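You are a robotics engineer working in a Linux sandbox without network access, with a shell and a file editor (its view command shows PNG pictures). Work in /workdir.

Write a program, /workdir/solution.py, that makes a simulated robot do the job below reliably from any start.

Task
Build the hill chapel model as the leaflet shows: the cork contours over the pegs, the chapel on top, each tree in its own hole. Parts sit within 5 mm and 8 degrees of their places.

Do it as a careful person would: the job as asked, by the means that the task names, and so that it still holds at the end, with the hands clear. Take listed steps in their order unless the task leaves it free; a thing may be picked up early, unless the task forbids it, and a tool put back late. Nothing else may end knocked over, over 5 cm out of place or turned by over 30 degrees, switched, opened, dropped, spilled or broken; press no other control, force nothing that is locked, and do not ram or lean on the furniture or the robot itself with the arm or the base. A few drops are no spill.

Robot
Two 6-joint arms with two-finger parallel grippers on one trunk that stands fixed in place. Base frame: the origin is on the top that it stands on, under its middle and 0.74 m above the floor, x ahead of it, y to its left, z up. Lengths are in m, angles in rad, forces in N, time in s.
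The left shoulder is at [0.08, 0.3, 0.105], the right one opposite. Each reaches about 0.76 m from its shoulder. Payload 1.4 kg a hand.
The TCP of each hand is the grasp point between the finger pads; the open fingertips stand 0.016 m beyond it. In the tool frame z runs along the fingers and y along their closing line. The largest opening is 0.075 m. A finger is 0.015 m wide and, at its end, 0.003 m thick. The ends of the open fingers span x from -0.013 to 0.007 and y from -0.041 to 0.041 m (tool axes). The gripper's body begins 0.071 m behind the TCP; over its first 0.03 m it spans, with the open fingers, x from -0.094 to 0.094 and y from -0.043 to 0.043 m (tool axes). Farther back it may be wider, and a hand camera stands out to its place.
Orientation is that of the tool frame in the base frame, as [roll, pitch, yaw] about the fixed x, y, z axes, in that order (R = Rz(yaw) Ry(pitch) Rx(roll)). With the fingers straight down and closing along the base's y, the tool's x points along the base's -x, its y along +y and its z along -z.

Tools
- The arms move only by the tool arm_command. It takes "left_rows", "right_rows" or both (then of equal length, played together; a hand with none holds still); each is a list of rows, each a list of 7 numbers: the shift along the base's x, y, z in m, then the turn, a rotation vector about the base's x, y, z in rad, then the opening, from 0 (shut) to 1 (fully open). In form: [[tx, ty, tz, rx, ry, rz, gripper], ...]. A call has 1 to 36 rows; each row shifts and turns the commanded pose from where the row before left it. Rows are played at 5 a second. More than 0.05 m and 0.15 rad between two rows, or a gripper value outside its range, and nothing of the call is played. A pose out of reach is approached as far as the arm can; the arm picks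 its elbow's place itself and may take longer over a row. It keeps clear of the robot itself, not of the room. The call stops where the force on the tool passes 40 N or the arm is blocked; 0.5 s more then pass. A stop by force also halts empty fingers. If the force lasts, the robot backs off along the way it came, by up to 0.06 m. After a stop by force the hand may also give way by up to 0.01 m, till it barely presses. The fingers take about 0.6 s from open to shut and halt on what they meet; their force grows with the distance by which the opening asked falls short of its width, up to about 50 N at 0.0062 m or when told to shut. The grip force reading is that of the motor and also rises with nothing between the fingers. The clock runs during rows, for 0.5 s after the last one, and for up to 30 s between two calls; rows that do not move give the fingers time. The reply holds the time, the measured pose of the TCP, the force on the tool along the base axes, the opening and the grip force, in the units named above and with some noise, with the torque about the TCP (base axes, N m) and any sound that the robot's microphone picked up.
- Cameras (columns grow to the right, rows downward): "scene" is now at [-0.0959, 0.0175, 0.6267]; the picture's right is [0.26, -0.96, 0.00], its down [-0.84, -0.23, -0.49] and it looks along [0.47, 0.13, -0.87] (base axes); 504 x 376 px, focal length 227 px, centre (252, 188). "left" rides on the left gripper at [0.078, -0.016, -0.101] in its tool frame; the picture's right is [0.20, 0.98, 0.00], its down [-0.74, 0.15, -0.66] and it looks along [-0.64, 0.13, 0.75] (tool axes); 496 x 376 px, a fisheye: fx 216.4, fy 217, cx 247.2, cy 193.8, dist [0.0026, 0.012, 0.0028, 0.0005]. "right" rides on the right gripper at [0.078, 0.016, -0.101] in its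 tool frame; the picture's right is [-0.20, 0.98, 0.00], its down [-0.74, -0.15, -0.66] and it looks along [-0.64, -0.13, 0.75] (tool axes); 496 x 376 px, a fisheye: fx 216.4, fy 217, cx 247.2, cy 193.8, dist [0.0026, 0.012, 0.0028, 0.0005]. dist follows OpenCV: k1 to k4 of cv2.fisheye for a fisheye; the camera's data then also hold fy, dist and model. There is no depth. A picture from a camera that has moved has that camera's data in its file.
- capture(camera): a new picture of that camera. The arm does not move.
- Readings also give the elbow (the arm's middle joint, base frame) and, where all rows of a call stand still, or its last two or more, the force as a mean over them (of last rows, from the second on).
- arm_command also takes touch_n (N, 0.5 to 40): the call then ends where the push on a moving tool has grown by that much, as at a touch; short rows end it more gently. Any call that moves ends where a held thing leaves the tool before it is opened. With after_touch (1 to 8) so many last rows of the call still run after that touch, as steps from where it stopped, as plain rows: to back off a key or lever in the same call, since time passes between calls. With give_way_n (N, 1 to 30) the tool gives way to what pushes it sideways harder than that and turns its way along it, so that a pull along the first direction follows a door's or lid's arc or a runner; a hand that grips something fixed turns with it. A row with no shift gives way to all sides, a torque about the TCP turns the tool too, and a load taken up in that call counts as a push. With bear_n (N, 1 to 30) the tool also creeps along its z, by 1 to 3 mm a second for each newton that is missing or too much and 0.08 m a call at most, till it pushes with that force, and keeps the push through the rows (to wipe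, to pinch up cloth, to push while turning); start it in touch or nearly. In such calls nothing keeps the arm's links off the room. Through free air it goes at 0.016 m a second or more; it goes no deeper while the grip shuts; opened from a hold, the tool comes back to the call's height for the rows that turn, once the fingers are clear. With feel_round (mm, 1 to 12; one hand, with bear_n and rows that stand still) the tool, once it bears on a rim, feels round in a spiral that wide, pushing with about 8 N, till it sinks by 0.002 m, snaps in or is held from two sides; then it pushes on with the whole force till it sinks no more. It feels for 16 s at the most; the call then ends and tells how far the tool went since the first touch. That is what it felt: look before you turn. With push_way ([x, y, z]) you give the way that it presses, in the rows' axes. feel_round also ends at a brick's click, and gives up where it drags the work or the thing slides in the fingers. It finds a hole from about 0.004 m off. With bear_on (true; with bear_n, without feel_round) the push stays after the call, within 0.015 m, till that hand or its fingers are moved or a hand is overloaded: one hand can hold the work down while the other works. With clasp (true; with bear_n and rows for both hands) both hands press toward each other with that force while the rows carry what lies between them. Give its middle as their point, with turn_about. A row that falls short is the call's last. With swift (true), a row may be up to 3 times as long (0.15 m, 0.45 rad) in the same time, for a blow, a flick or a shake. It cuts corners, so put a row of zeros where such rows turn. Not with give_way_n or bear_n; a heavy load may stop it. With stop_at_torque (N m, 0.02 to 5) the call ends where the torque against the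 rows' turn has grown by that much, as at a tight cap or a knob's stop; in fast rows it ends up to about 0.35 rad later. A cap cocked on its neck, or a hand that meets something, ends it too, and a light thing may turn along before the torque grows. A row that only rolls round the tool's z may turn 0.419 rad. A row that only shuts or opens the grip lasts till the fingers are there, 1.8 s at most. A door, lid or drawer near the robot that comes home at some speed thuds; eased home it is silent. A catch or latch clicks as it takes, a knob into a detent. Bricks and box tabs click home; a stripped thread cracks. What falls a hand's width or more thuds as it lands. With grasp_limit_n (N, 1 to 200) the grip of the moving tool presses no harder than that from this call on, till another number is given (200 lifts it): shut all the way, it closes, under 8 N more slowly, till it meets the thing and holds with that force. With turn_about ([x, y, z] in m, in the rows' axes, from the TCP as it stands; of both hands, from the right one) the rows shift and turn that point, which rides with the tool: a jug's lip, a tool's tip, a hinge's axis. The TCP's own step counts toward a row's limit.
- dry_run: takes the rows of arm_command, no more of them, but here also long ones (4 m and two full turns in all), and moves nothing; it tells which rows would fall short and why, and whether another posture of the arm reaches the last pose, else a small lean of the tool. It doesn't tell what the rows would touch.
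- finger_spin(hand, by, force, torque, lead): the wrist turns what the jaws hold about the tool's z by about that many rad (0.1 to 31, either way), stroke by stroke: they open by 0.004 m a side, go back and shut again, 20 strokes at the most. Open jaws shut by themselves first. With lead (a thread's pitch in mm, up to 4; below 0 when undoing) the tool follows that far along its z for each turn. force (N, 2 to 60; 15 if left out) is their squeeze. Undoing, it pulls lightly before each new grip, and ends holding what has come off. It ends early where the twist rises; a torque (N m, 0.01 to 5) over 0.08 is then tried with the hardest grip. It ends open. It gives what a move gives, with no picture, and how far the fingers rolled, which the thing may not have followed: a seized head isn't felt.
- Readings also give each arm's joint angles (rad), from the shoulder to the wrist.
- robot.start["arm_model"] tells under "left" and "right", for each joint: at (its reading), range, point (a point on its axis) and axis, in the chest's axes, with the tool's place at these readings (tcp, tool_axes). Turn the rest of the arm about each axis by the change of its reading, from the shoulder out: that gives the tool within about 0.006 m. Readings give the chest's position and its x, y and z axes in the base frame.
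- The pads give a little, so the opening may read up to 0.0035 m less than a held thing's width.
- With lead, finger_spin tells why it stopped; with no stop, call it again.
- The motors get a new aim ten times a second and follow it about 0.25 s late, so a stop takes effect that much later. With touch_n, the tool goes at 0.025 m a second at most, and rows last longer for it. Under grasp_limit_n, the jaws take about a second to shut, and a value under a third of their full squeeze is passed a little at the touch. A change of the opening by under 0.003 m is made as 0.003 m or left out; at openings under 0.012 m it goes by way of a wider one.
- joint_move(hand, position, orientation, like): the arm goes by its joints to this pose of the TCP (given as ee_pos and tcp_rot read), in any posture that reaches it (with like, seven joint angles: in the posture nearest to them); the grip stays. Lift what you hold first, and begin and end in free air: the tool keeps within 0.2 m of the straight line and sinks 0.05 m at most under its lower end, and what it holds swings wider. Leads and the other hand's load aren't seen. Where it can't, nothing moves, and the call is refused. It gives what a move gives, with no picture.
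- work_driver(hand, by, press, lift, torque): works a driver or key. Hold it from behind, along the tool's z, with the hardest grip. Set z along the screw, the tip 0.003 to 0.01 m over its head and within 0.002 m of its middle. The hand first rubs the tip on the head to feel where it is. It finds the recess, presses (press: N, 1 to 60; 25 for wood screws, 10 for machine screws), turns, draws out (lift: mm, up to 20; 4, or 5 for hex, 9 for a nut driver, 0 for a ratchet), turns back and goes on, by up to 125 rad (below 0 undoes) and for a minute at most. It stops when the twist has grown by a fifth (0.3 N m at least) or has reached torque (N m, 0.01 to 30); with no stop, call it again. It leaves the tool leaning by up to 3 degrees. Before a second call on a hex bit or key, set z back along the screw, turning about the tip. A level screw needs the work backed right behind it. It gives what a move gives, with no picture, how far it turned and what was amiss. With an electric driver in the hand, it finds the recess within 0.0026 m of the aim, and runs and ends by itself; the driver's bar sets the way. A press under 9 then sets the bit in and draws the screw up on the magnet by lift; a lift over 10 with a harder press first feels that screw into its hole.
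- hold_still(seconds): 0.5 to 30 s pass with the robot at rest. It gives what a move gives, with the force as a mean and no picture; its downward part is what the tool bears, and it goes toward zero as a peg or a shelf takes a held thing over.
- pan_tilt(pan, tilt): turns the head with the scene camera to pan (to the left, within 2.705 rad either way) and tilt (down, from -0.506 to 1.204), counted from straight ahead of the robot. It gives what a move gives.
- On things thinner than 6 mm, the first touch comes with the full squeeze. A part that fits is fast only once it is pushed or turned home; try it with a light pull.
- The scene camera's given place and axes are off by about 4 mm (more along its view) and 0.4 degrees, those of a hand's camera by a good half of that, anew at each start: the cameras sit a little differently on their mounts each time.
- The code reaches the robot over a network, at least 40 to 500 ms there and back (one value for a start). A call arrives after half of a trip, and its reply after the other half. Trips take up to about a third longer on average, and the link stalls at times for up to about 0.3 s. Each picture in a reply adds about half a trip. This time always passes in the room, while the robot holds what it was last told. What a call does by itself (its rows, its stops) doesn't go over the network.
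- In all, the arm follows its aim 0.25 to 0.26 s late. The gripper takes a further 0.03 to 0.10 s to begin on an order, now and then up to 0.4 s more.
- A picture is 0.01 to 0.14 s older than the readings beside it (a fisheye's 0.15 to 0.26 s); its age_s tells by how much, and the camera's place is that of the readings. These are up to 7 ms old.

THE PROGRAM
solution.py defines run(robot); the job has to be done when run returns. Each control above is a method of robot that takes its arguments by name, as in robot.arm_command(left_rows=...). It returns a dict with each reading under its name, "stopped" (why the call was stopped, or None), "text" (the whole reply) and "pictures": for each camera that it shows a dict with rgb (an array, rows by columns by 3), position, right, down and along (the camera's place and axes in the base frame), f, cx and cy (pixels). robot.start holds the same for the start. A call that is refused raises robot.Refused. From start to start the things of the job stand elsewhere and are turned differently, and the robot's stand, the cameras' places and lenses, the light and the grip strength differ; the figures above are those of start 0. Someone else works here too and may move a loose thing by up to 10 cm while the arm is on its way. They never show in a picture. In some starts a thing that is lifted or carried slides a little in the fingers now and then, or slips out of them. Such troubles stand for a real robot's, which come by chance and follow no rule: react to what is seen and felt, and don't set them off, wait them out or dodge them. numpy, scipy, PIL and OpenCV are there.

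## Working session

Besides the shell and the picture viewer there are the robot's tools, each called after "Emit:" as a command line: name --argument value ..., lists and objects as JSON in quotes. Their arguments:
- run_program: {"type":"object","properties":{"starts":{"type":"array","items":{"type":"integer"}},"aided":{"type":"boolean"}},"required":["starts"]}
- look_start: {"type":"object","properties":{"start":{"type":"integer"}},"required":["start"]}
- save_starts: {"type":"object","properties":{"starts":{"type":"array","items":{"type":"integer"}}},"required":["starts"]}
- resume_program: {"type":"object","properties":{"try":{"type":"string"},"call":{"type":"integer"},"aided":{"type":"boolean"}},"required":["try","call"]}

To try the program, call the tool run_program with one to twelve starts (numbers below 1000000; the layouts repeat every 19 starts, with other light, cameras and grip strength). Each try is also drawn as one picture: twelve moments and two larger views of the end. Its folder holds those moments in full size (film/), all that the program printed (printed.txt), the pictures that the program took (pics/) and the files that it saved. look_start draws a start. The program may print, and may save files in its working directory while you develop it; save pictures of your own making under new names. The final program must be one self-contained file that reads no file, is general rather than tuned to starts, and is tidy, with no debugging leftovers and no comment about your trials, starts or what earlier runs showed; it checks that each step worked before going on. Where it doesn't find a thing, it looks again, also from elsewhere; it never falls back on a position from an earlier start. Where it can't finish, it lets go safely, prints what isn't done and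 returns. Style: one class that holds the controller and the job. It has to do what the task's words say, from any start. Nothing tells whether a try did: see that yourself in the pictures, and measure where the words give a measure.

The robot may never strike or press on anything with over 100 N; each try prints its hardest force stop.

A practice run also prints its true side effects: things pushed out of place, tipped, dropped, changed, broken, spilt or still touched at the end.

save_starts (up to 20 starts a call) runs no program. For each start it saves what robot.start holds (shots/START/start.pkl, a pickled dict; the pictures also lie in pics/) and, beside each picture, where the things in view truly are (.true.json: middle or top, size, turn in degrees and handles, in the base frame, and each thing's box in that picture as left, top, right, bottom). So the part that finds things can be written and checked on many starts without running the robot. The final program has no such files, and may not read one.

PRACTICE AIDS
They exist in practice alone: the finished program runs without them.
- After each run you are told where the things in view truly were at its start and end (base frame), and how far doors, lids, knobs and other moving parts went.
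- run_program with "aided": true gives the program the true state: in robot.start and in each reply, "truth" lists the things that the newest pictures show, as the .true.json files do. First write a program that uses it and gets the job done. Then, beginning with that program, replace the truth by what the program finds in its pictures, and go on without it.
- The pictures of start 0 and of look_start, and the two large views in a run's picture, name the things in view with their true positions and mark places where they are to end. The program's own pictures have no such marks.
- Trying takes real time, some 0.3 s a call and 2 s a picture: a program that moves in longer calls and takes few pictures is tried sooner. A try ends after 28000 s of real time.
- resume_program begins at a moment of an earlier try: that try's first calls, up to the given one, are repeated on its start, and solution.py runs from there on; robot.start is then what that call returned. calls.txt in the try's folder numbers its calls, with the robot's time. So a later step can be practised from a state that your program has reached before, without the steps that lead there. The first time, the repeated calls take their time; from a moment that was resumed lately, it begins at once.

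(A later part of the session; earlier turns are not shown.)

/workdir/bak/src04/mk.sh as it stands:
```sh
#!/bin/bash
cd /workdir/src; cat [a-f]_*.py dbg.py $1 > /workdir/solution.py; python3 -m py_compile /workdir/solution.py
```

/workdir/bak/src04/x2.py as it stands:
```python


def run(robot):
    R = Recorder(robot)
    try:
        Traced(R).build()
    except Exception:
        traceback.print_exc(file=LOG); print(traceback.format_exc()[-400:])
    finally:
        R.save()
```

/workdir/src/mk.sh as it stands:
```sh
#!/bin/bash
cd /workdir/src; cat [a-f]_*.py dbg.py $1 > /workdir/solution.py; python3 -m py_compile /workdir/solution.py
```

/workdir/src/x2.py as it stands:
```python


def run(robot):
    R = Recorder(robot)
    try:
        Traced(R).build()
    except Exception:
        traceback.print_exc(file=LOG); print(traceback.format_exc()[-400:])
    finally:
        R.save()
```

```bash
cd /workdir/src; cat dbg.py; cat ev.py; cat t21.py; cat t34.py; cat tools.py
```

```text
import pickle, time, traceback, os
np.set_printoptions(precision=1, suppress=True, linewidth=200)
LOG = open("log.txt", "w", buffering=1)


def short(n): return n.replace('model ', '').replace(' cork contour', '').replace('chapel ', '').replace('hill ', '')
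def md(s): return ' '.join('%.1f' % v for v in np.r_[s[:3] * 1e3, np.degrees(s[3:])])


class Recorder:
    def __init__(s, robot):
        s.robot, s.start, s.Refused, s.log, s.n = robot, robot.start, robot.Refused, [("start", {}, s.strip(robot.start))], 0
        s.last = robot.start; s.wall = {}; s.t0 = time.time(); s.c0 = time.process_time(); s.depth = 0; s.time = robot.start.get('time', 0)

    def say(s, *a): print('%3d %5.0f' % (s.n, s.time) + '  ' * s.depth, *a, file=LOG)

    def strip(s, r):
        r = dict(r)
        r["pictures"] = {k: {a: b for a, b in p.items() if a != "rgb"} for k, p in (r.get("pictures") or {}).items()}
        return r

    def __getattr__(s, name):
        def call(**kw):
            t0 = time.time(); r = getattr(s.robot, name)(**kw); s.wall[name] = s.wall.get(name, 0) + time.time() - t0
            s.n += 1; s.time = r.get('time', s.time)
            s.log.append((name, kw, s.strip(r)))
            s.last = r
            if r.get("stopped"): s.say("STOPPED", r["stopped"])
            for l in r.get('text', '').split('\n'):
                if 'heard' in l or 'out of reach' in l: s.say('SOUND', l)
            return r
        return call

    def save(s):
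        print('wall', round(time.time() - s.t0), 'sim', round(s.time), 'cpu', round(time.process_time() - s.c0), 'calls', s.n)
        pickle.dump(s.log, open("log.pkl", "wb"))


def traced(name):
    def method(s, *a, **k):
        R = s.robot
        R.say(name, *[x.name for x in a if hasattr(x, 'name')]); R.depth += 1
        try: r = getattr(ChapelBuilder, name)(s, *a, **k)
        finally: R.depth -= 1
        if r is None or r is False: R.say(name, '->', r)
        return r
    return method


class Traced(ChapelBuilder):
    for _n in 'approach reach_in pinch drag put carry press set_aside let_go survey review'.split(): locals()[_n] = traced(_n)
    focus = None

    def mount(s, thing, seat):
        s.focus = thing, seat; s.dump()
        r = traced('mount')(s, thing, seat)
        return r

    def dump(s):
        pickle.dump({k: v for k, v in vars(s).items() if k not in ('robot', 'latest')}, open('state%03d.pkl' % s.robot.n, 'wb'))

    def lower(s, *a):
        s.dump()
        return traced('lower')(s, *a)

    def plan(s, thing, seat, waiting=()):
        t0 = time.process_time(); r = super().plan(thing, seat, waiting)
        if not r: s.robot.say('NO PLAN', thing.name, '%.0fs' % (time.process_time() - t0)); s.dump()
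        return r

    def perform(s, r):
        T = r.grasp.T[0]
        if r.tow: s.robot.say('plan', r.thing.name, r.arm.name, 'TOW', md(between(s.where(r.thing), s.where(r.thing) @ r.tow.end)))
        else: s.robot.say('plan', r.thing.name, r.arm.name, 'at', T[:3, 3] * 1e3, 'z', T[:3, 2], 'hard %.1f' % r.hardship, 'spot', None if r.spot is None else r.spot[:2, 3] * 1e3)
        focus, s.focus = s.focus, (r.thing, s.focus[1])
        super().perform(r)
        s.focus = focus

    def find(s, thing):
        s.dump()
        return traced('find')(s, thing)

    def search(s, thing, pics):
        t0 = time.process_time(); r = super().search(thing, pics)
        s.robot.say('search', thing.name, r and md(between(np.eye(4), s.where(thing))), r and getattr(thing.parent, 'name', ''), r and thing.freedom * 1, '%.0fs' % (time.process_time() - t0))
        return r

    def settle(s, arm, T, point, weights, *a, **k):
        e = lambda: md(between(T @ shift(*point), s.where(arm) @ shift(*point)))
        before, n = e(), s.robot.n
        r = super().settle(arm, T, point, weights, *a, **k)
        s.robot.say('settle', before, '=>', e(), 'n', s.robot.n - n, 'F', np.array(s.robot.last.get(arm.name + '_contact_force', 0)).round())
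        return r

    def glide(s, arm, poses, *a, **k):
        r = super().glide(arm, poses, *a, **k)
        s.robot.say('glide', md(between(poses[-1], s.where(arm))), 'F', np.array(s.robot.last[arm.name + '_contact_force']).round(), 'open %.1f' % (arm.opening * 1e3))
        return r

    def shove(s, arm, T, point, force):
        super().shove(arm, T, point, force)
        s.robot.say('shove', force, md(between(T, s.where(arm))), 'F', np.array(s.robot.log[-2][2].get(arm.name + '_contact_force', 0)).round())

    def travel(s, arm, goal, *a, **k):
        r = super().travel(arm, goal, *a, **k)
        s.robot.say('travel', arm.name, r, goal * 57.3, 'err', (arm.q - goal) * 1e3)
        return r

    def absorb(s, data, camera, wanted=None):
        sure = s.sure_things(); thing = s.focus and s.focus[0]
        rel = lambda: inverse(s.where(camera.parent)) @ s.where(thing)
        before = rel() if thing and thing.T is not None else None; B = s.relative(s.board, camera.parent) if s.board.sure else None
        pic = super().absorb(data, camera, wanted)
        out = ['look %.2f' % (sum(pic.found.values()) / max(1, sum(pic.expected.values())))]
        out += ['%s %d/%d' % (n, pic.found[n], pic.expected[n]) for n in pic.found if (thing and n == thing.name) or (pic.expected[n] > 15 and pic.share[n] < .6)]
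        out += ['LOST ' + t.name for t in sure if not t.sure]
        if before is not None:
            out += ['| upd', md(between(before, rel()))]
            if thing.parent is not None and thing.parent is not s.rack and s.board.sure:
                off = misfit(thing.kind, s.where(thing), s.goal_of(s.focus[1]))
                if norm(off[:2]) < .01: out += ['| off', md(off)]
        s.robot.say(*out)
        im = cv2.resize((255 * (pic.rgb / 255.) ** .75).astype(np.uint8)[:, :, ::-1], None, fx=2, fy=2, interpolation=cv2.INTER_CUBIC)
        for u, x, n in zip((pic.edges.pixel + .5) * 2 - .5, pic.errors, pic.edges.noise):
            cv2.circle(im, tuple(np.round(u * 16).astype(int).tolist()), 16, (255, 0, 0) if np.isnan(x) else (0, 255, 0) if abs(x) < 2 * n else (0, 0, 255), -1, cv2.LINE_AA, 4)
        cv2.imwrite('fit%03d.jpg' % s.robot.n, im)
        return pic
import sys,re,glob
# events in the logs of a run
for f in sorted(glob.glob(f'/workdir/runs/{sys.argv[1]}*/log.txt'),key=lambda f:int(re.findall(r'start(\d+)',f)[0])):
    out=[];part=''
    for l in open(f):
        w=l.split()
        if len(w)<3 or not w[0].isdigit(): out.append(l.strip()[:100]);continue
        n,k=w[0],w[2]
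        if k=='mount' and w[3]!='->': part=' '.join(w[3:5]) if w[4].isdigit() else w[3];continue
        e=None
        if k=='STOPPED': e='SLIP' if 'left the tool' in l else 'STOP '+l.split('):')[-1].strip()[:40]
        elif k=='SOUND': e=l.split('SOUND')[1].strip()[:50]
        elif 'LOST' in l: e=' '.join(re.findall(r'LOST \w+(?: \d)?(?= )',l+' '))
        elif k=='NO': e='NOPLAN'
        elif len(w)>3 and w[3]=='->' and k in('approach','reach_in','pinch','carry','lower','find','travel'): e=k+'!'
        elif k=='travel' and w[4]=='False': e='travel!'
        elif k in('press','set_aside','drag','let_go','find') and w[3]!='->': e=k
        elif k=='plan' and 'None' not in l and 'TOW' not in l: e='relay '+w[3]
        elif k=='look' and 'upd' in l:
            u=[float(x) for x in l.split('upd')[1].split()[:6]]
            if max(map(abs,u[:3]))>9 or max(map(abs,u[3:]))>9: e='upd(%s)'%' '.join('%.0f'%x for x in u)
        if e:
            if part: out.append('['+part+']');part=''
            out.append(n+':'+e)
    print(f.split('/')[-2],' '.join(out)[:int(sys.argv[2]) if sys.argv[2:] else 900])
from tools import *
class Rep:
    Refused=Exception
    def __init__(s,L): s.L=L;s.start=L[0][2];s.n=0
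    def nxt(s,name):
        while True:
            s.n+=1
            if s.L[s.n][0]==name: return s.L[s.n][2]
    def capture(s,camera): return s.nxt('capture')
    def arm_command(s,**k):
        n=s.n+1
        while s.L[n][0]!='capture': n+=1
        return s.L[n-1][2]
class B(ChapelBuilder):
    def find(s,t): print('FIND',t.name,end=' ');return False
    def view(s,arm,target,turn=0):
        r=s.robot.arm_command();s.read(r);r=s.robot.capture(0);c=list(r['pictures'])[0];return s.absorb(r['pictures'][c],[a for a in s.arms if a.name==c][0].camera)
for run in sys.argv[1:]:
    L=load_log(os.path.basename(run));b=B(Rep(L));t0=time.time();b.survey();U=true_poses(all_truth(L[:12]))
    print(os.path.basename(run),'%.0fs'%(time.time()-t0),{n:err(n,b.where(t),U[n]).round(0).tolist() if t.sure else None for n,t in b.things.items() if n in U and n not in RACK_ROW and (not t.sure or abs(err(n,b.where(t),U[n])).max()>7)},b.table.sum(),b.bare.sum(),flush=True)
# plan through synthetic layouts: t34.py tag first last [step]
from t4 import *
def base():
    if os.path.exists('/tmp/lay.pkl'): return pickle.load(open('/tmp/lay.pkl','rb'))
    Us=[true_poses(truth_of(i)) for i in range(19)];masks={}
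    for d in sorted(glob.glob('/workdir/runs/016*')):
        s=int(d.split('start')[1])%19;b=restore(os.path.basename(d),int(sorted(glob.glob(d+'/state*'))[1][-7:-4]))
        m=masks.setdefault(s in(1,14),[]);m.append((b.table,b.bare))
    masks={k:(np.mean([x[0] for x in v],0)>=.5,np.mean([x[1] for x in v],0)>=.3) for k,v in masks.items()}
    pickle.dump((Us,masks),open('/tmp/lay.pkl','wb'));return Us,masks
Us,masks=base();S0=start_of(0)
def layout(seed):
    r=np.random.default_rng(seed);front=seed%5==4 if seed>=19 else seed in(1,14)
    b=ChapelBuilder(Record(start=S0));b.table,b.bare=masks[front]
    for a in b.arms: a.q=a.parked;a.causes[:]=0
    R=Us[1 if front else 0]['rack'];U={'rack':R};fixed=b.robot_solids(parked=True)[-1:]
    for n in ['baseboard','leaflet',*OUTLINES,'nave','tower','spire']:
        for k in range(400):
            V=Us[r.integers(19)];m=SHAPES[n].middle*(1,1,0)
            T=shift(*r.normal(0,.012,2))@R@inverse(V['rack'])@V[n]@shift(*m)@spin(Z,r.normal(0,.1))@shift(*-m)
            if all(gap(SHAPES[n],T[None],SHAPES[o],W,.008)[0]>=.008 for o,W in U.items()) and gap(SHAPES[n],T[None],STAND,np.eye(4),.003)[0]>0 and norm(apply(T,SHAPES[n].corners)[:,:2]-(.06,-.3),axis=1).min()>.06: break
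        U[n]=T
    if seed<19: U={n:T for n,T in Us[seed].items() if ' ' not in n}
    for n,T in U.items(): b.put_node(b.things[n],None,T,FLAT*.001)
    for n,x in RACK_ROW.items(): b.put_node(b.things[n],b.rack,shift(x,0,.004),FLAT*.001)
    for t in b.sure_things():
        f=grown(hull_of(np.c_[cells_at(apply(b.where(t),t.shape.corners))]),.012);b.table=hull_of(np.argwhere(b.table|f&(t.kind!='leaflet')));b.bare=b.bare|f&(t.kind in GRASPS)
    return b,r
def through(b,r,label,trees=False):
    line=[]
    def do(m):
        t=m.thing;T=b.where(t);noise=lambda T,s:nudged(T,r.normal(0,1,6)*FLAT*np.repeat([s,10*s],3))
        if m.tow: U=noise(T@m.tow.end,.005);line.append('tow %s(%d)'%(t.name,norm((U-T)[:2,3])*1e3));b.put_node(t,None,U,FLAT*.001)
        elif m.spot is not None: line.append('%s>%s(%.1f)'%(t.name,m.spot[:2,3].round(2),m.hardship));b.put_node(t,None,noise(m.spot,.002),FLAT*.001)
        else:
            b.put_node(t,b.board,m.seat.T,SNUG);m.seat.part=t
            if m.hardship>4: line.append('%s hard %.1f'%(t.name,m.hardship))
    for st in b.stages[:None if trees else -1]:
        for _ in st:
            t,seat=b.choose([s for s in st if not s.part])
            for k in range(10):
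                m=b.next_move(t,seat)
                if b.care<1: line.append("narrow")
                if m is None: break
                do(m)
                if seat.part: break
            if not seat.part:
                line.append(t.name+(' LOOP' if m else ' NOPLAN'));pickle.dump(({k:v for k,v in vars(b).items() if k!='robot'},t.name),open(f'/tmp/fail_{label}_{t.name}.pkl','wb'))
            b.put_node(t,b.board,seat.T,SNUG);seat.part=t
    return line
def failure(seed,name):
    b=ChapelBuilder.__new__(ChapelBuilder);vars(b).update(pickle.load(open(f'/tmp/fail_{seed}_{name}.pkl','rb'))[0]);t=b.things[name];return b,t,b.seat_of(t)
if __name__=='__main__':
  for i in eval(sys.argv[1]):
    b,r=layout(i);t0=time.time()
    print(i,' | '.join(through(b,r,i,len(sys.argv)>2)),'%.0fs'%(time.time()-t0),flush=True)
import sys,pickle,json,glob,time,os
sys.path.insert(0,'/workdir/dev')
from mont import mont
PARTS=sorted(glob.glob('/workdir/src/[a-f]_*.py'))
def source(): return ''.join(open(p).read() for p in PARTS)
open('/tmp/job_src.py','w').write(source())
exec(compile(source(),'/tmp/job_src.py','exec'))
np.set_printoptions(precision=4,suppress=True,linewidth=170)
def gam(a,g=.75): return (255*(a/255.)**g).astype(np.uint8)[:,:,::-1].copy()
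def short(n): return n.replace('model ','').replace(' cork contour','').replace('chapel ','').replace('hill ','')
def truth_of(i):
    t={}
    for f in sorted(glob.glob(f'/workdir/shots/{i}/**/*.true.json',recursive=True)):
        j=json.load(open(f));j=j['things'] if isinstance(j,dict) else j
        for x in j: t[(x['name'],tuple(x['centre']))]=x
    return list(t.values())
def true_poses(th):
    out={};trees=[]
    for t in th:
        n=short(t['name'])
        if n not in SHAPES: continue
        T=spin(Z,np.radians(t['yaw']));m=SHAPES[n].middle*[1,1,0] if n!='leaflet' else np.zeros(3)
        T[:3,3]=np.r_[t['centre'][:2],t['foot_top_z'][0]]-T[:3,:3]@m
        if n in('spruce','birch'): trees.append((t['centre'][0],n,T))
        else: out[n]=T
    trees.sort(key=lambda a:a[0])
    if len(trees)>=4 and [t[1] for t in trees[:4]]==['spruce','birch','spruce','spruce']:
        d=trees[3][2][:3,3]-trees[0][2][:3,3];R=shift(*trees[2][2][:2,3])@spin(Z,np.arctan2(d[1],d[0]));out['rack']=R
        for n,x in RACK_ROW.items(): out[n]=R@shift(x,0,.004)
    return out
def yaw_of(T): return np.degrees(np.arctan2(T[1,0],T[0,0]))
def err(name,T,U):
    f=360/FOLDS.get(name.split()[0],1);m=SHAPES[name.split()[0]].middle[None]
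    return np.r_[(apply(T,m)-apply(U,m))[0]*1e3,(yaw_of(T)-yaw_of(U)+f/2)%f-f/2]
def draw(pic,scale=2):
    im=cv2.resize(gam(pic.rgb),None,fx=scale,fy=scale,interpolation=cv2.INTER_CUBIC)
    for u,x,n in zip((pic.edges.pixel+.5)*scale-.5,pic.errors,pic.edges.noise):
        cv2.circle(im,tuple(np.round(u*16).astype(int)),8*scale//1,(255,0,0) if np.isnan(x) else (0,255,0) if abs(x)<2*n else (0,0,255),-1,cv2.LINE_AA,4)
    return im
def wire(pic,solids,scale=2,im=None,col=(0,255,255)):
    if im is None: im=cv2.resize(gam(pic.rgb),None,fx=scale,fy=scale,interpolation=cv2.INTER_CUBIC)
    for s in solids:
        for p in s.shape.pieces:
          for q in (p,*p.holes):
            P=along(apply(s.T,q.starts),apply(s.T,q.ends),np.full(len(q.starts),12))[0];u=project(pic,P).reshape(-1,12,2)
            for l in u:
                if in_frame(pic,l).any() and abs(l).max()<2000: cv2.polylines(im,[np.round(((l+.5)*scale-.5)*16).astype(np.int32)],False,col,1,cv2.LINE_AA,4)
    return im
def start_of(i): return pickle.load(open(f'/workdir/shots/{i}/start.pkl','rb'))
def load_log(run):
    d=glob.glob(f'/workdir/runs/{run}*')[0];L=pickle.load(open(d+'/log.pkl','rb'))
    files=sorted([f for f in glob.glob(d+'/pics/*.png') if not os.path.basename(f).startswith('000_')],key=lambda f:int(os.path.basename(f).split('_')[0]))
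    for n,(name,kw,r) in enumerate(L):
        for cam,p in r['pictures'].items():
            f=f'{d}/pics/000_{cam}.png' if n==0 else files.pop(0)
            assert f.endswith(cam+'.png'),(f,cam,n)
            p['rgb']=cv2.imread(f)[:,:,::-1].copy()
    return L
def all_truth(L):
    t={}
    for _,_,r in L:
        for x in r.get('truth',[]): t[(x['name'],tuple(x['centre']))]=x
    return list(t.values())
def replay_survey(run,known=None):
    L=load_log(run);b=ChapelBuilder(Record(start=L[0][2]));U=true_poses(all_truth(L));pics=[]
    for n,T in U.items():
        if known is None or n in known: b.put_node(b.things[n],None,T,FLAT*np.repeat([.002,.02],3))
    for name,kw,r in L[1:]:
        if name=='capture':
            c=kw['camera'];cam=b.scene if c=='scene' else [a for a in b.arms if a.name==c][0].camera
            pics.append(b.absorb(r['pictures'][c],cam))
        else: b.read(r)
    return b,U,pics
def md(s): return ' '.join('%.1f' % v for v in np.r_[s[:3] * 1e3, np.degrees(s[3:])])
def restore(run,n):
    b=ChapelBuilder.__new__(ChapelBuilder);b.care=1.;vars(b).update(pickle.load(open(f'/workdir/runs/{run}/state{n:03d}.pkl','rb')));return b
def replay(b,L,a,z,hook=None):
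    for n in range(a+1,z+1):
        name,kw,r=L[n]
        if name=='capture':
            c=kw['camera'];cam=b.scene if c=='scene' else [a for a in b.arms if a.name==c][0].camera
            if c!='scene' and cam.parent.held: b.loosen(cam.parent.held,SLIDE)
            pic=b.absorb(r['pictures'][c],cam)
            if hook: hook(n,pic,r)
        else: b.read(r)
```

```bash
cd /workdir/src; export OMP_NUM_THREADS=1; cp -r /workdir/src /workdir/bak/src05; ./mk.sh x2.py; (timeout 500 python3 t34.py "[0,1,5,14,3,7]" trees > /tmp/o1.txt 2>&1 &) ; timeout 500 python3 t21.py $(ls -d /workdir/runs/016*) 2>&1 | tail -20; cat /tmp/o1.txt
```

```text
016_start39 14s {} 45177 28795
016_start41 16s {} 51383 32089
016_start42 17s {} 51702 31899
016_start43 17s {'small': [1.0, -9.0, 0.0, -1.0], 'tower': [-1.0, -8.0, 0.0, -1.0], 'spire': [-3.0, -8.0, 0.0, -2.0]} 51688 32108
016_start45 18s {'baseboard': [10.0, 14.0, 0.0, 0.0], 'leaflet': [11.0, 21.0, 0.0, 0.0], 'largest': [10.0, 16.0, 0.0, 0.0], 'large': [10.0, 13.0, 0.0, 1.0], 'medium': [10.0, 13.0, 0.0, 1.0], 'small': [11.0, 15.0, 0.0, -0.0], 'smallest': [10.0, 13.0, 0.0, 0.0], 'rack': [11.0, 14.0, 0.0, 0.0], 'tower': [11.0, 14.0, 0.0, 1.0], 'spire': [11.0, 14.0, 0.0, 3.0], 'nave': [11.0, 14.0, 0.0, 1.0]} 51497 31824
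016_start47 20s {'baseboard': [31.0, -84.0, 0.0, -3.0]} 49851 30905
016_start49 18s {'baseboard': [5.0, 9.0, 0.0, 0.0], 'leaflet': [-6.0, 35.0, 0.0, -159.0], 'largest': [6.0, 9.0, 0.0, 0.0], 'large': [4.0, 8.0, 0.0, -0.0], 'medium': [4.0, 9.0, 0.0, 0.0], 'small': [6.0, 9.0, 0.0, 0.0], 'smallest': [5.0, 8.0, 0.0, -0.0], 'rack': [5.0, 8.0, 0.0, 0.0], 'tower': [6.0, 9.0, 0.0, 0.0], 'spire': [5.0, 8.0, 0.0, -0.0], 'nave': [5.0, 8.0, 0.0, -0.0]} 51437 32262
016_start51 17s {'baseboard': [-10.0, -0.0, 0.0, 0.0], 'leaflet': [-10.0, 7.0, 0.0, -0.0], 'largest': [-10.0, 2.0, 0.0, 0.0], 'large': [-10.0, -2.0, 0.0, 0.0], 'medium': [-9.0, -1.0, 0.0, 1.0], 'small': [-9.0, 1.0, 0.0, -0.0], 'smallest': [-10.0, -1.0, 0.0, 1.0], 'rack': [-9.0, -0.0, 0.0, 0.0], 'tower': [-10.0, -0.0, 0.0, 1.0], 'spire': [-9.0, 0.0, 0.0, -1.0], 'nave': [-9.0, -0.0, 0.0, -0.0]} 46885 29273
016_start52 17s {'leaflet': [8.0, 4.0, 0.0, -0.0]} 46544 32004
016_start53 17s {'baseboard': [-7.0, -2.0, 0.0, -0.0], 'large': [-8.0, -2.0, 0.0, -1.0], 'medium': [-8.0, -3.0, 0.0, 0.0], 'smallest': [-8.0, -3.0, 0.0, -1.0], 'spire': [-7.0, -4.0, 0.0, -1.0], 'nave': [-8.0, -3.0, 0.0, -0.0]} 50667 31316
016_start55 18s {} 47064 30211
016_start56 18s {'smallest': [-1.0, -7.0, 0.0, 1.0]} 50159 31544
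0 smallest>[ 0.3  -0.05](0.6) 31s
1 small>[0.39 0.09](1.8) | tow largest(145) | largest>[0.18 0.16](1.6) | medium>[ 0.22 -0.07](1.1) | smallest>[ 0.26 -0.06](0.9) 67s
5 small>[0.56 0.42](1.7) 33s
14 tow largest(109) | largest>[0.36 0.19](1.6) | medium>[ 0.22 -0.04](1.0) | tow small(41) | smallest>[ 0.26 -0.21](2.2) 43s
3 smallest>[ 0.32 -0.03](0.6) 35s
```

Emit:
run_program --starts '[58,59,60,62,63,65,66,68,69,70,71,75]' --aided true

```text
start 58: the program ran to its end; ended at 895 s after 420 calls; force stops 0; side effects: none; picture: runs/018_start58/film.png
truly, at the start (base frame, m): hill model baseboard middle [0.474, -0.081, 0.046], turned 3.0 degrees; largest cork contour middle [0.762, -0.079, 0.005], turned -5.0 degrees; large cork contour middle [0.216, -0.03, 0.005], turned -13.0 degrees; medium cork contour middle [0.193, -0.202, 0.005], turned 1.0 degrees; small cork contour middle [0.743, -0.236, 0.005], turned 3.0 degrees; smallest cork contour middle [0.233, -0.311, 0.005], turned 2.0 degrees; model chapel nave middle [0.352, -0.302, 0.022], turned 7.0 degrees; model chapel tower middle [0.433, -0.306, 0.033], turned -5.0 degrees; model chapel spire middle [0.611, -0.229, 0.025], turned 1.0 degrees; model spruce middle [0.356, -0.235, 0.036], turned 0.0 degrees; model spruce middle [0.45, -0.235, 0.036], turned 0.0 degrees; model spruce middle [0.497, -0.235, 0.036], turned 0.0 degrees; model birch middle [0.403, -0.235, 0.029], turned 0.0 degrees; model birch middle [0.544, -0.235, 0.029], turned 0.0 degrees; hill chapel leaflet middle [0.557, 0.231, 0.133], turned -20.0 degrees
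truly, at the end (base frame, m): hill model baseboard middle [0.474, -0.081, 0.046], turned 3.0 degrees; largest cork contour middle [0.479, -0.084, 0.035], turned 3.0 degrees; large cork contour middle [0.469, -0.077, 0.045], turned 3.0 degrees; medium cork contour middle [0.46, -0.072, 0.055], turned 3.0 degrees; small cork contour middle [0.453, -0.068, 0.065], turned 3.0 degrees; smallest cork contour middle [0.448, -0.064, 0.075], turned 3.0 degrees; model chapel nave middle [0.461, -0.064, 0.102], turned 3.0 degrees; model chapel tower middle [0.413, -0.067, 0.113], turned 3.0 degrees; model chapel spire middle [0.413, -0.066, 0.163], turned 3.0 degrees; model spruce middle [0.547, -0.046, 0.072], turned 17.0 degrees; model spruce middle [0.529, -0.109, 0.072], turned 18.0 degrees; model spruce middle [0.575, -0.082, 0.062], turned 34.0 degrees; model birch middle [0.489, -0.147, 0.055], turned 32.0 degrees; model birch middle [0.421, -0.127, 0.065], turned 60.0 degrees; hill chapel leaflet middle [0.557, 0.231, 0.133], turned -20.0 degrees
The model is built.
wall 1569 sim 895 cpu 172 calls 420

start 59: the program ran to its end; ended at 803 s after 513 calls; force stops 0; side effects: none; picture: runs/018_start59/film.png
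truly, at the start (base frame, m): hill model baseboard middle [0.376, 0.259, 0.046], turned 55.0 degrees; largest cork contour middle [0.578, 0.471, 0.005], turned 54.0 degrees; large cork contour middle [0.119, 0.108, 0.005], turned 44.0 degrees; medium cork contour middle [0.252, 0.035, 0.005], turned 35.0 degrees; small cork contour middle [0.686, 0.317, 0.005], turned 76.0 degrees; smallest cork contour middle [0.391, -0.031, 0.005], turned 57.0 degrees; model chapel nave middle [0.505, 0.045, 0.022], turned 43.0 degrees; model chapel tower middle [0.552, 0.128, 0.033], turned 37.0 degrees; model chapel spire middle [0.63, 0.186, 0.025], turned 67.0 degrees; model spruce middle [0.418, 0.086, 0.036], turned 45.0 degrees; model spruce middle [0.484, 0.152, 0.036], turned 45.0 degrees; model spruce middle [0.518, 0.185, 0.036], turned 45.0 degrees; model birch middle [0.451, 0.119, 0.029], turned 45.0 degrees; model birch middle [0.551, 0.219, 0.029], turned 45.0 degrees; hill chapel leaflet middle [0.274, 0.599, 0.133], turned 22.0 degrees
truly, at the end (base frame, m): hill model baseboard middle [0.376, 0.259, 0.046], turned 55.0 degrees; largest cork contour middle [0.381, 0.26, 0.035], turned 56.0 degrees; large cork contour middle [0.37, 0.257, 0.045], turned 56.0 degrees; medium cork contour middle [0.36, 0.253, 0.055], turned 55.0 degrees; small cork contour middle [0.353, 0.249, 0.065], turned 55.0 degrees; smallest cork contour middle [0.347, 0.248, 0.075], turned 55.0 degrees; model chapel nave middle [0.354, 0.259, 0.102], turned 55.0 degrees; model chapel tower middle [0.327, 0.219, 0.113], turned 56.0 degrees; model chapel spire middle [0.327, 0.22, 0.163], turned 55.0 degrees; model spruce middle [0.393, 0.337, 0.072], turned 68.0 degrees; model spruce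 middle [0.44, 0.339, 0.062], turned 84.0 degrees; model spruce middle [0.431, 0.282, 0.072], turned 10.0 degrees; model birch middle [0.38, 0.188, 0.065], turned 55.0 degrees; model birch middle [0.438, 0.23, 0.055], turned 69.0 degrees; hill chapel leaflet middle [0.274, 0.599, 0.133], turned 22.0 degrees
The model is built.
wall 1601 sim 803 cpu 141 calls 513

start 60: the program ran to its end; ended at 818 s after 576 calls; force stops 0; side effects: none; picture: runs/018_start60/film.png
truly, at the start (base frame, m): hill model baseboard middle [0.413, 0.263, 0.046], turned 51.0 degrees; largest cork contour middle [0.613, 0.492, 0.005], turned 40.0 degrees; large cork contour middle [0.147, 0.134, 0.005], turned 77.0 degrees; medium cork contour middle [0.234, -0.048, 0.005], turned 48.0 degrees; small cork contour middle [0.666, 0.265, 0.005], turned 35.0 degrees; smallest cork contour middle [0.33, -0.121, 0.005], turned 45.0 degrees; model chapel nave middle [0.449, 0.021, 0.022], turned 36.0 degrees; model chapel tower middle [0.503, 0.065, 0.033], turned 37.0 degrees; model chapel spire middle [0.587, 0.143, 0.025], turned 55.0 degrees; model spruce middle [0.418, 0.086, 0.036], turned 45.0 degrees; model spruce middle [0.484, 0.152, 0.036], turned 45.0 degrees; model spruce middle [0.518, 0.185, 0.036], turned 45.0 degrees; model birch middle [0.451, 0.119, 0.029], turned 45.0 degrees; model birch middle [0.551, 0.219, 0.029], turned 45.0 degrees; hill chapel leaflet middle [0.384, 0.622, 0.133], turned 34.0 degrees
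truly, at the end (base frame, m): hill model baseboard middle [0.413, 0.263, 0.046], turned 51.0 degrees; largest cork contour middle [0.419, 0.264, 0.035], turned 51.0 degrees; large cork contour middle [0.407, 0.261, 0.045], turned 52.0 degrees; medium cork contour middle [0.396, 0.258, 0.055], turned 51.0 degrees; small cork contour middle [0.389, 0.255, 0.065], turned 51.0 degrees; smallest cork contour middle [0.383, 0.254, 0.075], turned 51.0 degrees; model chapel nave middle [0.391, 0.265, 0.102], turned 51.0 degrees; model chapel tower middle [0.361, 0.227, 0.113], turned 51.0 degrees; model chapel spire middle [0.361, 0.227, 0.163], turned 51.0 degrees; model spruce middle [0.437, 0.341, 0.072], turned 84.0 degrees; model spruce middle [0.471, 0.282, 0.072], turned 20.0 degrees; model spruce middle [0.482, 0.337, 0.062], turned 51.0 degrees; model birch middle [0.412, 0.192, 0.065], turned 51.0 degrees; model birch middle [0.473, 0.229, 0.055], turned 54.0 degrees; hill chapel leaflet middle [0.384, 0.622, 0.133], turned 34.0 degrees
The model is built.
wall 1629 sim 818 cpu 144 calls 576

start 62: the program ran to its end; ended at 845 s after 538 calls; force stops 0; side effects: none; picture: runs/018_start62/film.png
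truly, at the start (base frame, m): hill model baseboard middle [0.405, 0.243, 0.046], turned 43.0 degrees; largest cork contour middle [0.581, 0.496, 0.005], turned 38.0 degrees; large cork contour middle [0.133, 0.119, 0.005], turned 43.0 degrees; medium cork contour middle [0.25, 0.005, 0.005], turned 51.0 degrees; small cork contour middle [0.714, 0.374, 0.005], turned 71.0 degrees; smallest cork contour middle [0.336, -0.096, 0.005], turned 58.0 degrees; model chapel nave middle [0.441, -0.015, 0.022], turned 54.0 degrees; model chapel tower middle [0.646, 0.201, 0.033], turned 38.0 degrees; model chapel spire middle [0.542, 0.145, 0.025], turned 81.0 degrees; model spruce middle [0.418, 0.086, 0.036], turned 45.0 degrees; model spruce middle [0.484, 0.152, 0.036], turned 45.0 degrees; model spruce middle [0.518, 0.185, 0.036], turned 45.0 degrees; model birch middle [0.451, 0.119, 0.029], turned 45.0 degrees; model birch middle [0.551, 0.219, 0.029], turned 45.0 degrees; hill chapel leaflet middle [0.353, 0.589, 0.133], turned 43.0 degrees
truly, at the end (base frame, m): hill model baseboard middle [0.405, 0.243, 0.046], turned 43.0 degrees; largest cork contour middle [0.41, 0.243, 0.035], turned 43.0 degrees; large cork contour middle [0.398, 0.242, 0.045], turned 43.0 degrees; medium cork contour middle [0.388, 0.24, 0.055], turned 43.0 degrees; small cork contour middle [0.38, 0.239, 0.065], turned 43.0 degrees; smallest cork contour middle [0.374, 0.239, 0.075], turned 43.0 degrees; model chapel nave middle [0.384, 0.248, 0.102], turned 43.0 degrees; model chapel tower middle [0.349, 0.215, 0.113], turned 43.0 degrees; model chapel spire middle [0.349, 0.215, 0.163], turned 43.0 degrees; model spruce middle [0.438, 0.317, 0.072], turned 77.0 degrees; model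 spruce middle [0.464, 0.252, 0.072], turned -1.0 degrees; model spruce middle [0.485, 0.307, 0.062], turned 44.0 degrees; model birch middle [0.393, 0.173, 0.065], turned 43.0 degrees; model birch middle [0.459, 0.201, 0.055], turned 45.0 degrees; hill chapel leaflet middle [0.353, 0.589, 0.133], turned 43.0 degrees
The model is built.
wall 1611 sim 845 cpu 137 calls 538

start 63: the program ran to its end; ended at 620 s after 388 calls; force stops 0; side effects: none; picture: runs/018_start63/film.png
truly, at the start (base frame, m): hill model baseboard middle [0.373, 0.251, 0.046], turned 48.0 degrees; largest cork contour middle [0.606, 0.522, 0.005], turned 69.0 degrees; large cork contour middle [0.134, 0.128, 0.005], turned 34.0 degrees; medium cork contour middle [0.252, -0.009, 0.005], turned 49.0 degrees; small cork contour middle [0.704, 0.318, 0.005], turned 57.0 degrees; smallest cork contour middle [0.32, -0.131, 0.005], turned 43.0 degrees; model chapel nave middle [0.509, 0.05, 0.022], turned 28.0 degrees; model chapel tower middle [0.545, 0.118, 0.033], turned 26.0 degrees; model chapel spire middle [0.615, 0.229, 0.025], turned 39.0 degrees; model spruce middle [0.418, 0.086, 0.036], turned 45.0 degrees; model spruce middle [0.484, 0.152, 0.036], turned 45.0 degrees; model spruce middle [0.518, 0.185, 0.036], turned 45.0 degrees; model birch middle [0.451, 0.119, 0.029], turned 45.0 degrees; model birch middle [0.551, 0.219, 0.029], turned 45.0 degrees; hill chapel leaflet middle [0.234, 0.587, 0.133], turned 31.0 degrees
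truly, at the end (base frame, m): hill model baseboard middle [0.373, 0.251, 0.046], turned 48.0 degrees; largest cork contour middle [0.379, 0.251, 0.035], turned 48.0 degrees; large cork contour middle [0.367, 0.249, 0.045], turned 48.0 degrees; medium cork contour middle [0.356, 0.246, 0.055], turned 48.0 degrees; small cork contour middle [0.348, 0.244, 0.065], turned 48.0 degrees; smallest cork contour middle [0.343, 0.243, 0.075], turned 48.0 degrees; model chapel nave middle [0.352, 0.253, 0.102], turned 48.0 degrees; model chapel tower middle [0.32, 0.218, 0.113], turned 48.0 degrees; model chapel spire middle [0.32, 0.218, 0.163], turned 48.0 degrees; model spruce middle [0.431, 0.267, 0.072], turned 64.0 degrees; model spruce middle [0.4, 0.328, 0.072], turned 80.0 degrees; model spruce middle [0.448, 0.322, 0.062], turned 63.0 degrees; model birch middle [0.368, 0.18, 0.065], turned 47.0 degrees; model birch middle [0.431, 0.214, 0.055], turned 63.0 degrees; hill chapel leaflet middle [0.234, 0.587, 0.133], turned 31.0 degrees
The model is built.
wall 1199 sim 620 cpu 95 calls 388

start 65: the program ran to its end; ended at 688 s after 479 calls; force stops 0; side effects: none; picture: runs/018_start65/film.png
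truly, at the start (base frame, m): hill model baseboard middle [0.395, 0.254, 0.046], turned 38.0 degrees; largest cork contour middle [0.576, 0.465, 0.005], turned 45.0 degrees; large cork contour middle [0.159, 0.128, 0.005], turned 52.0 degrees; medium cork contour middle [0.253, 0.006, 0.005], turned 48.0 degrees; small cork contour middle [0.681, 0.306, 0.005], turned 52.0 degrees; smallest cork contour middle [0.334, -0.082, 0.005], turned 39.0 degrees; model chapel nave middle [0.431, -0.015, 0.022], turned 82.0 degrees; model chapel tower middle [0.466, 0.056, 0.033], turned 71.0 degrees; model chapel spire middle [0.582, 0.12, 0.025], turned 69.0 degrees; model spruce middle [0.418, 0.086, 0.036], turned 45.0 degrees; model spruce middle [0.484, 0.152, 0.036], turned 45.0 degrees; model spruce middle [0.518, 0.185, 0.036], turned 45.0 degrees; model birch middle [0.451, 0.119, 0.029], turned 45.0 degrees; model birch middle [0.551, 0.219, 0.029], turned 45.0 degrees; hill chapel leaflet middle [0.395, 0.643, 0.133], turned 31.0 degrees
truly, at the end (base frame, m): hill model baseboard middle [0.395, 0.254, 0.046], turned 38.0 degrees; largest cork contour middle [0.4, 0.254, 0.035], turned 39.0 degrees; large cork contour middle [0.389, 0.253, 0.045], turned 39.0 degrees; medium cork contour middle [0.378, 0.253, 0.055], turned 39.0 degrees; small cork contour middle [0.37, 0.252, 0.065], turned 39.0 degrees; smallest cork contour middle [0.364, 0.252, 0.075], turned 38.0 degrees; model chapel nave middle [0.374, 0.26, 0.102], turned 39.0 degrees; model chapel tower middle [0.337, 0.231, 0.113], turned 39.0 degrees; model chapel spire middle [0.336, 0.231, 0.163], turned 39.0 degrees; model spruce middle [0.434, 0.324, 0.072], turned 70.0 degrees; model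 spruce middle [0.456, 0.26, 0.072], turned 11.0 degrees; model spruce middle [0.48, 0.312, 0.062], turned 53.0 degrees; model birch middle [0.378, 0.185, 0.065], turned 40.0 degrees; model birch middle [0.445, 0.208, 0.055], turned 53.0 degrees
The model is built.
wall 1517 sim 688 cpu 126 calls 479

start 66: the program ran to its end; ended at 589 s after 366 calls; force stops 0; side effects: none; picture: runs/018_start66/film.png
truly, at the start (base frame, m): hill model baseboard middle [0.403, 0.28, 0.046], turned 46.0 degrees; largest cork contour middle [0.587, 0.528, 0.005], turned 36.0 degrees; large cork contour middle [0.151, 0.145, 0.005], turned 29.0 degrees; medium cork contour middle [0.272, 0.025, 0.005], turned 40.0 degrees; small cork contour middle [0.703, 0.294, 0.005], turned 48.0 degrees; smallest cork contour middle [0.325, -0.104, 0.005], turned 64.0 degrees; model chapel nave middle [0.501, 0.051, 0.022], turned 15.0 degrees; model chapel tower middle [0.572, 0.265, 0.033], turned 59.0 degrees; model chapel spire middle [0.587, 0.146, 0.025], turned 46.0 degrees; model spruce middle [0.418, 0.086, 0.036], turned 45.0 degrees; model spruce middle [0.484, 0.152, 0.036], turned 45.0 degrees; model spruce middle [0.518, 0.185, 0.036], turned 45.0 degrees; model birch middle [0.451, 0.119, 0.029], turned 45.0 degrees; model birch middle [0.551, 0.219, 0.029], turned 45.0 degrees; hill chapel leaflet middle [0.306, 0.605, 0.133], turned 44.0 degrees
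truly, at the end (base frame, m): hill model baseboard middle [0.403, 0.28, 0.046], turned 46.0 degrees; largest cork contour middle [0.408, 0.281, 0.035], turned 47.0 degrees; large cork contour middle [0.397, 0.279, 0.045], turned 47.0 degrees; medium cork contour middle [0.386, 0.276, 0.055], turned 46.0 degrees; small cork contour middle [0.378, 0.275, 0.065], turned 47.0 degrees; smallest cork contour middle [0.372, 0.274, 0.075], turned 46.0 degrees; model chapel nave middle [0.381, 0.284, 0.102], turned 46.0 degrees; model chapel tower middle [0.348, 0.25, 0.113], turned 46.0 degrees; model chapel spire middle [0.349, 0.25, 0.163], turned 46.0 degrees; model spruce middle [0.479, 0.35, 0.062], turned 106.0 degrees; model spruce middle [0.463, 0.294, 0.072], turned 29.0 degrees; model spruce middle [0.432, 0.356, 0.072], turned 47.0 degrees; model birch middle [0.396, 0.21, 0.065], turned 46.0 degrees; model birch middle [0.459, 0.242, 0.055], turned 61.0 degrees; hill chapel leaflet middle [0.306, 0.605, 0.133], turned 44.0 degrees
The model is built.
wall 1181 sim 589 cpu 122 calls 366

start 68: the program ran to its end; ended at 764 s after 471 calls; force stops 0; side effects: none; picture: runs/018_start68/film.png
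truly, at the start (base frame, m): hill model baseboard middle [0.371, 0.241, 0.046], turned 41.0 degrees; largest cork contour middle [0.562, 0.518, 0.005], turned 39.0 degrees; large cork contour middle [0.145, 0.083, 0.005], turned 41.0 degrees; medium cork contour middle [0.228, -0.048, 0.005], turned 51.0 degrees; small cork contour middle [0.667, 0.346, 0.005], turned 66.0 degrees; smallest cork contour middle [0.387, -0.059, 0.005], turned 47.0 degrees; model chapel nave middle [0.475, 0.046, 0.022], turned 68.0 degrees; model chapel tower middle [0.594, 0.256, 0.033], turned 42.0 degrees; model chapel spire middle [0.585, 0.186, 0.025], turned 69.0 degrees; model spruce middle [0.418, 0.086, 0.036], turned 45.0 degrees; model spruce middle [0.484, 0.152, 0.036], turned 45.0 degrees; model spruce middle [0.518, 0.185, 0.036], turned 45.0 degrees; model birch middle [0.451, 0.119, 0.029], turned 45.0 degrees; model birch middle [0.551, 0.219, 0.029], turned 45.0 degrees; hill chapel leaflet middle [0.367, 0.638, 0.133], turned 42.0 degrees
truly, at the end (base frame, m): hill model baseboard middle [0.371, 0.241, 0.046], turned 41.0 degrees; largest cork contour middle [0.376, 0.242, 0.035], turned 41.0 degrees; large cork contour middle [0.364, 0.241, 0.045], turned 41.0 degrees; medium cork contour middle [0.354, 0.239, 0.055], turned 41.0 degrees; small cork contour middle [0.346, 0.238, 0.065], turned 41.0 degrees; smallest cork contour middle [0.34, 0.238, 0.075], turned 41.0 degrees; model chapel nave middle [0.35, 0.247, 0.102], turned 41.0 degrees; model chapel tower middle [0.314, 0.215, 0.113], turned 41.0 degrees; model chapel spire middle [0.314, 0.215, 0.163], turned 41.0 degrees; model spruce middle [0.409, 0.314, 0.072], turned 75.0 degrees; model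 spruce middle [0.43, 0.251, 0.072], turned 24.0 degrees; model spruce middle [0.453, 0.303, 0.062], turned 54.0 degrees; model birch middle [0.357, 0.172, 0.065], turned 40.0 degrees; model birch middle [0.424, 0.199, 0.055], turned 116.0 degrees
The model is built.
wall 1479 sim 764 cpu 143 calls 471

start 69: the program ran to its end; ended at 648 s after 366 calls; force stops 0; side effects: none; picture: runs/018_start69/film.png
truly, at the start (base frame, m): hill model baseboard middle [0.398, 0.274, 0.046], turned 60.0 degrees; largest cork contour middle [0.573, 0.525, 0.005], turned 44.0 degrees; large cork contour middle [0.144, 0.11, 0.005], turned 27.0 degrees; medium cork contour middle [0.27, 0.003, 0.005], turned 42.0 degrees; small cork contour middle [0.655, 0.353, 0.005], turned 13.0 degrees; smallest cork contour middle [0.31, -0.102, 0.005], turned 47.0 degrees; model chapel nave middle [0.505, 0.038, 0.022], turned 49.0 degrees; model chapel tower middle [0.542, 0.104, 0.033], turned 38.0 degrees; model chapel spire middle [0.613, 0.191, 0.025], turned 55.0 degrees; model spruce middle [0.418, 0.086, 0.036], turned 45.0 degrees; model spruce middle [0.484, 0.152, 0.036], turned 45.0 degrees; model spruce middle [0.518, 0.185, 0.036], turned 45.0 degrees; model birch middle [0.451, 0.119, 0.029], turned 45.0 degrees; model birch middle [0.551, 0.219, 0.029], turned 45.0 degrees; hill chapel leaflet middle [0.299, 0.622, 0.133], turned 23.0 degrees
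truly, at the end (base frame, m): hill model baseboard middle [0.398, 0.274, 0.046], turned 60.0 degrees; largest cork contour middle [0.403, 0.275, 0.035], turned 60.0 degrees; large cork contour middle [0.392, 0.271, 0.045], turned 60.0 degrees; medium cork contour middle [0.382, 0.266, 0.055], turned 60.0 degrees; small cork contour middle [0.374, 0.263, 0.065], turned 60.0 degrees; smallest cork contour middle [0.369, 0.26, 0.075], turned 60.0 degrees; model chapel nave middle [0.376, 0.272, 0.102], turned 60.0 degrees; model chapel tower middle [0.352, 0.231, 0.113], turned 59.0 degrees; model chapel spire middle [0.352, 0.231, 0.163], turned 58.0 degrees; model spruce middle [0.408, 0.354, 0.072], turned 75.0 degrees; model spruce middle [0.452, 0.3, 0.072], turned 29.0 degrees; model spruce middle [0.456, 0.358, 0.062], turned 59.0 degrees; model birch middle [0.407, 0.204, 0.065], turned 59.0 degrees; model birch middle [0.462, 0.249, 0.055], turned 75.0 degrees; hill chapel leaflet middle [0.299, 0.622, 0.133], turned 23.0 degrees
The model is built.
wall 1279 sim 648 cpu 100 calls 366

start 70: the program ran to its end; ended at 586 s after 338 calls; force stops 0; side effects: none; picture: runs/018_start70/film.png
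truly, at the start (base frame, m): hill model baseboard middle [0.371, 0.242, 0.046], turned 50.0 degrees; largest cork contour middle [0.536, 0.472, 0.005], turned 46.0 degrees; large cork contour middle [0.166, 0.084, 0.005], turned 41.0 degrees; medium cork contour middle [0.248, -0.041, 0.005], turned 44.0 degrees; small cork contour middle [0.721, 0.315, 0.005], turned 36.0 degrees; smallest cork contour middle [0.37, -0.077, 0.005], turned 50.0 degrees; model chapel nave middle [0.478, 0.033, 0.022], turned 24.0 degrees; model chapel tower middle [0.548, 0.125, 0.033], turned 29.0 degrees; model chapel spire middle [0.603, 0.17, 0.025], turned 34.0 degrees; model spruce middle [0.418, 0.086, 0.036], turned 45.0 degrees; model spruce middle [0.484, 0.152, 0.036], turned 45.0 degrees; model spruce middle [0.518, 0.185, 0.036], turned 45.0 degrees; model birch middle [0.451, 0.119, 0.029], turned 45.0 degrees; model birch middle [0.551, 0.219, 0.029], turned 45.0 degrees; hill chapel leaflet middle [0.309, 0.63, 0.133], turned 22.0 degrees
truly, at the end (base frame, m): hill model baseboard middle [0.371, 0.242, 0.046], turned 50.0 degrees; largest cork contour middle [0.376, 0.243, 0.035], turned 50.0 degrees; large cork contour middle [0.365, 0.24, 0.045], turned 50.0 degrees; medium cork contour middle [0.355, 0.238, 0.055], turned 50.0 degrees; small cork contour middle [0.347, 0.235, 0.065], turned 50.0 degrees; smallest cork contour middle [0.342, 0.234, 0.075], turned 50.0 degrees; model chapel nave middle [0.35, 0.244, 0.102], turned 50.0 degrees; model chapel tower middle [0.319, 0.208, 0.113], turned 50.0 degrees; model chapel spire middle [0.319, 0.208, 0.163], turned 50.0 degrees; model spruce middle [0.43, 0.26, 0.072], turned 36.0 degrees; model spruce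 middle [0.395, 0.321, 0.072], turned 65.0 degrees; model spruce middle [0.443, 0.316, 0.062], turned 65.0 degrees; model birch middle [0.369, 0.172, 0.065], turned 36.0 degrees; model birch middle [0.43, 0.207, 0.055], turned 81.0 degrees; hill chapel leaflet middle [0.309, 0.63, 0.133], turned 22.0 degrees
The model is built.
wall 1191 sim 585 cpu 111 calls 338

start 71: the program ran to its end; ended at 693 s after 462 calls; force stops 0; side effects: none; picture: runs/018_start71/film.png
truly, at the start (base frame, m): hill model baseboard middle [0.461, -0.104, 0.046], turned 0.0 degrees; largest cork contour middle [0.773, -0.087, 0.005], turned 1.0 degrees; large cork contour middle [0.187, 0.006, 0.005], turned 37.0 degrees; medium cork contour middle [0.194, -0.188, 0.005], turned 0.0 degrees; small cork contour middle [0.72, -0.303, 0.005], turned 8.0 degrees; smallest cork contour middle [0.183, -0.296, 0.005], turned 12.0 degrees; model chapel nave middle [0.368, -0.303, 0.022], turned -7.0 degrees; model chapel tower middle [0.585, -0.303, 0.033], turned 4.0 degrees; model chapel spire middle [0.624, -0.178, 0.025], turned 8.0 degrees; model spruce middle [0.356, -0.235, 0.036], turned 0.0 degrees; model spruce middle [0.45, -0.235, 0.036], turned 0.0 degrees; model spruce middle [0.497, -0.235, 0.036], turned 0.0 degrees; model birch middle [0.403, -0.235, 0.029], turned 0.0 degrees; model birch middle [0.544, -0.235, 0.029], turned 0.0 degrees; hill chapel leaflet middle [0.724, 0.195, 0.133], turned -11.0 degrees
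truly, at the end (base frame, m): hill model baseboard middle [0.461, -0.104, 0.046], turned 0.0 degrees; largest cork contour middle [0.466, -0.107, 0.035], turned 0.0 degrees; large cork contour middle [0.455, -0.1, 0.045], turned 0.0 degrees; medium cork contour middle [0.446, -0.094, 0.055], turned 0.0 degrees; small cork contour middle [0.44, -0.089, 0.065], turned 0.0 degrees; smallest cork contour middle [0.435, -0.086, 0.075], turned 0.0 degrees; model chapel nave middle [0.448, -0.086, 0.102], turned 0.0 degrees; model chapel tower middle [0.401, -0.086, 0.113], turned -1.0 degrees; model chapel spire middle [0.401, -0.085, 0.163], turned -1.0 degrees; model spruce middle [0.511, -0.136, 0.072], turned 14.0 degrees; model spruce middle [0.535, -0.073, 0.072], turned 44.0 degrees; model spruce middle [0.564, -0.11, 0.062], turned 30.0 degrees; model birch middle [0.472, -0.171, 0.055], turned 15.0 degrees; model birch middle [0.404, -0.147, 0.065], turned 45.0 degrees
The model is built.
wall 1411 sim 693 cpu 140 calls 462

start 75: the program ran to its end; ended at 671 s after 381 calls; force stops 0; side effects: none; picture: runs/018_start75/film.png
truly, at the start (base frame, m): hill model baseboard middle [0.403, 0.266, 0.046], turned 54.0 degrees; largest cork contour middle [0.542, 0.547, 0.005], turned 39.0 degrees; large cork contour middle [0.128, 0.141, 0.005], turned 26.0 degrees; medium cork contour middle [0.266, -0.005, 0.005], turned 44.0 degrees; small cork contour middle [0.667, 0.367, 0.005], turned 73.0 degrees; smallest cork contour middle [0.302, -0.107, 0.005], turned 44.0 degrees; model chapel nave middle [0.47, 0.028, 0.022], turned 30.0 degrees; model chapel tower middle [0.583, 0.245, 0.033], turned 38.0 degrees; model chapel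 spire middle [0.607, 0.15, 0.025], turned 30.0 degrees; model spruce middle [0.418, 0.086, 0.036], turned 45.0 degrees; model spruce middle [0.484, 0.152, 0.036], turned 45.0 degrees; model spruce middle [0.518, 0.185, 0.036], turned 45.0 degrees; model birch middle [0.451, 0.119, 0.029], turned 45.0 degrees; model birch middle [0.551, 0.219, 0.029], turned 45.0 degrees; hill chapel leaflet middle [0.345, 0.643, 0.133], turned 45.0 degrees
truly, at the end (base frame, m): hill model baseboard middle [0.403, 0.266, 0.046], turned 54.0 degrees; largest cork contour middle [0.408, 0.268, 0.035], turned 54.0 degrees; large cork contour middle [0.397, 0.264, 0.045], turned 54.0 degrees; medium cork contour middle [0.387, 0.261, 0.055], turned 54.0 degrees; small cork contour middle [0.379, 0.258, 0.065], turned 54.0 degrees; smallest cork contour middle [0.374, 0.257, 0.075], turned 54.0 degrees; model chapel nave middle [0.381, 0.267, 0.102], turned 54.0 degrees; model chapel tower middle [0.353, 0.229, 0.113], turned 54.0 degrees; model chapel spire middle [0.353, 0.229, 0.163], turned 54.0 degrees; model spruce middle [0.421, 0.347, 0.072], turned 67.0 degrees; model spruce middle [0.46, 0.287, 0.072], turned 22.0 degrees; model spruce middle [0.468, 0.344, 0.062], turned 53.0 degrees; model birch middle [0.405, 0.196, 0.065], turned 54.0 degrees; model birch middle [0.464, 0.235, 0.055], turned 68.0 degrees
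The model is built.
wall 1282 sim 671 cpu 110 calls 381
```

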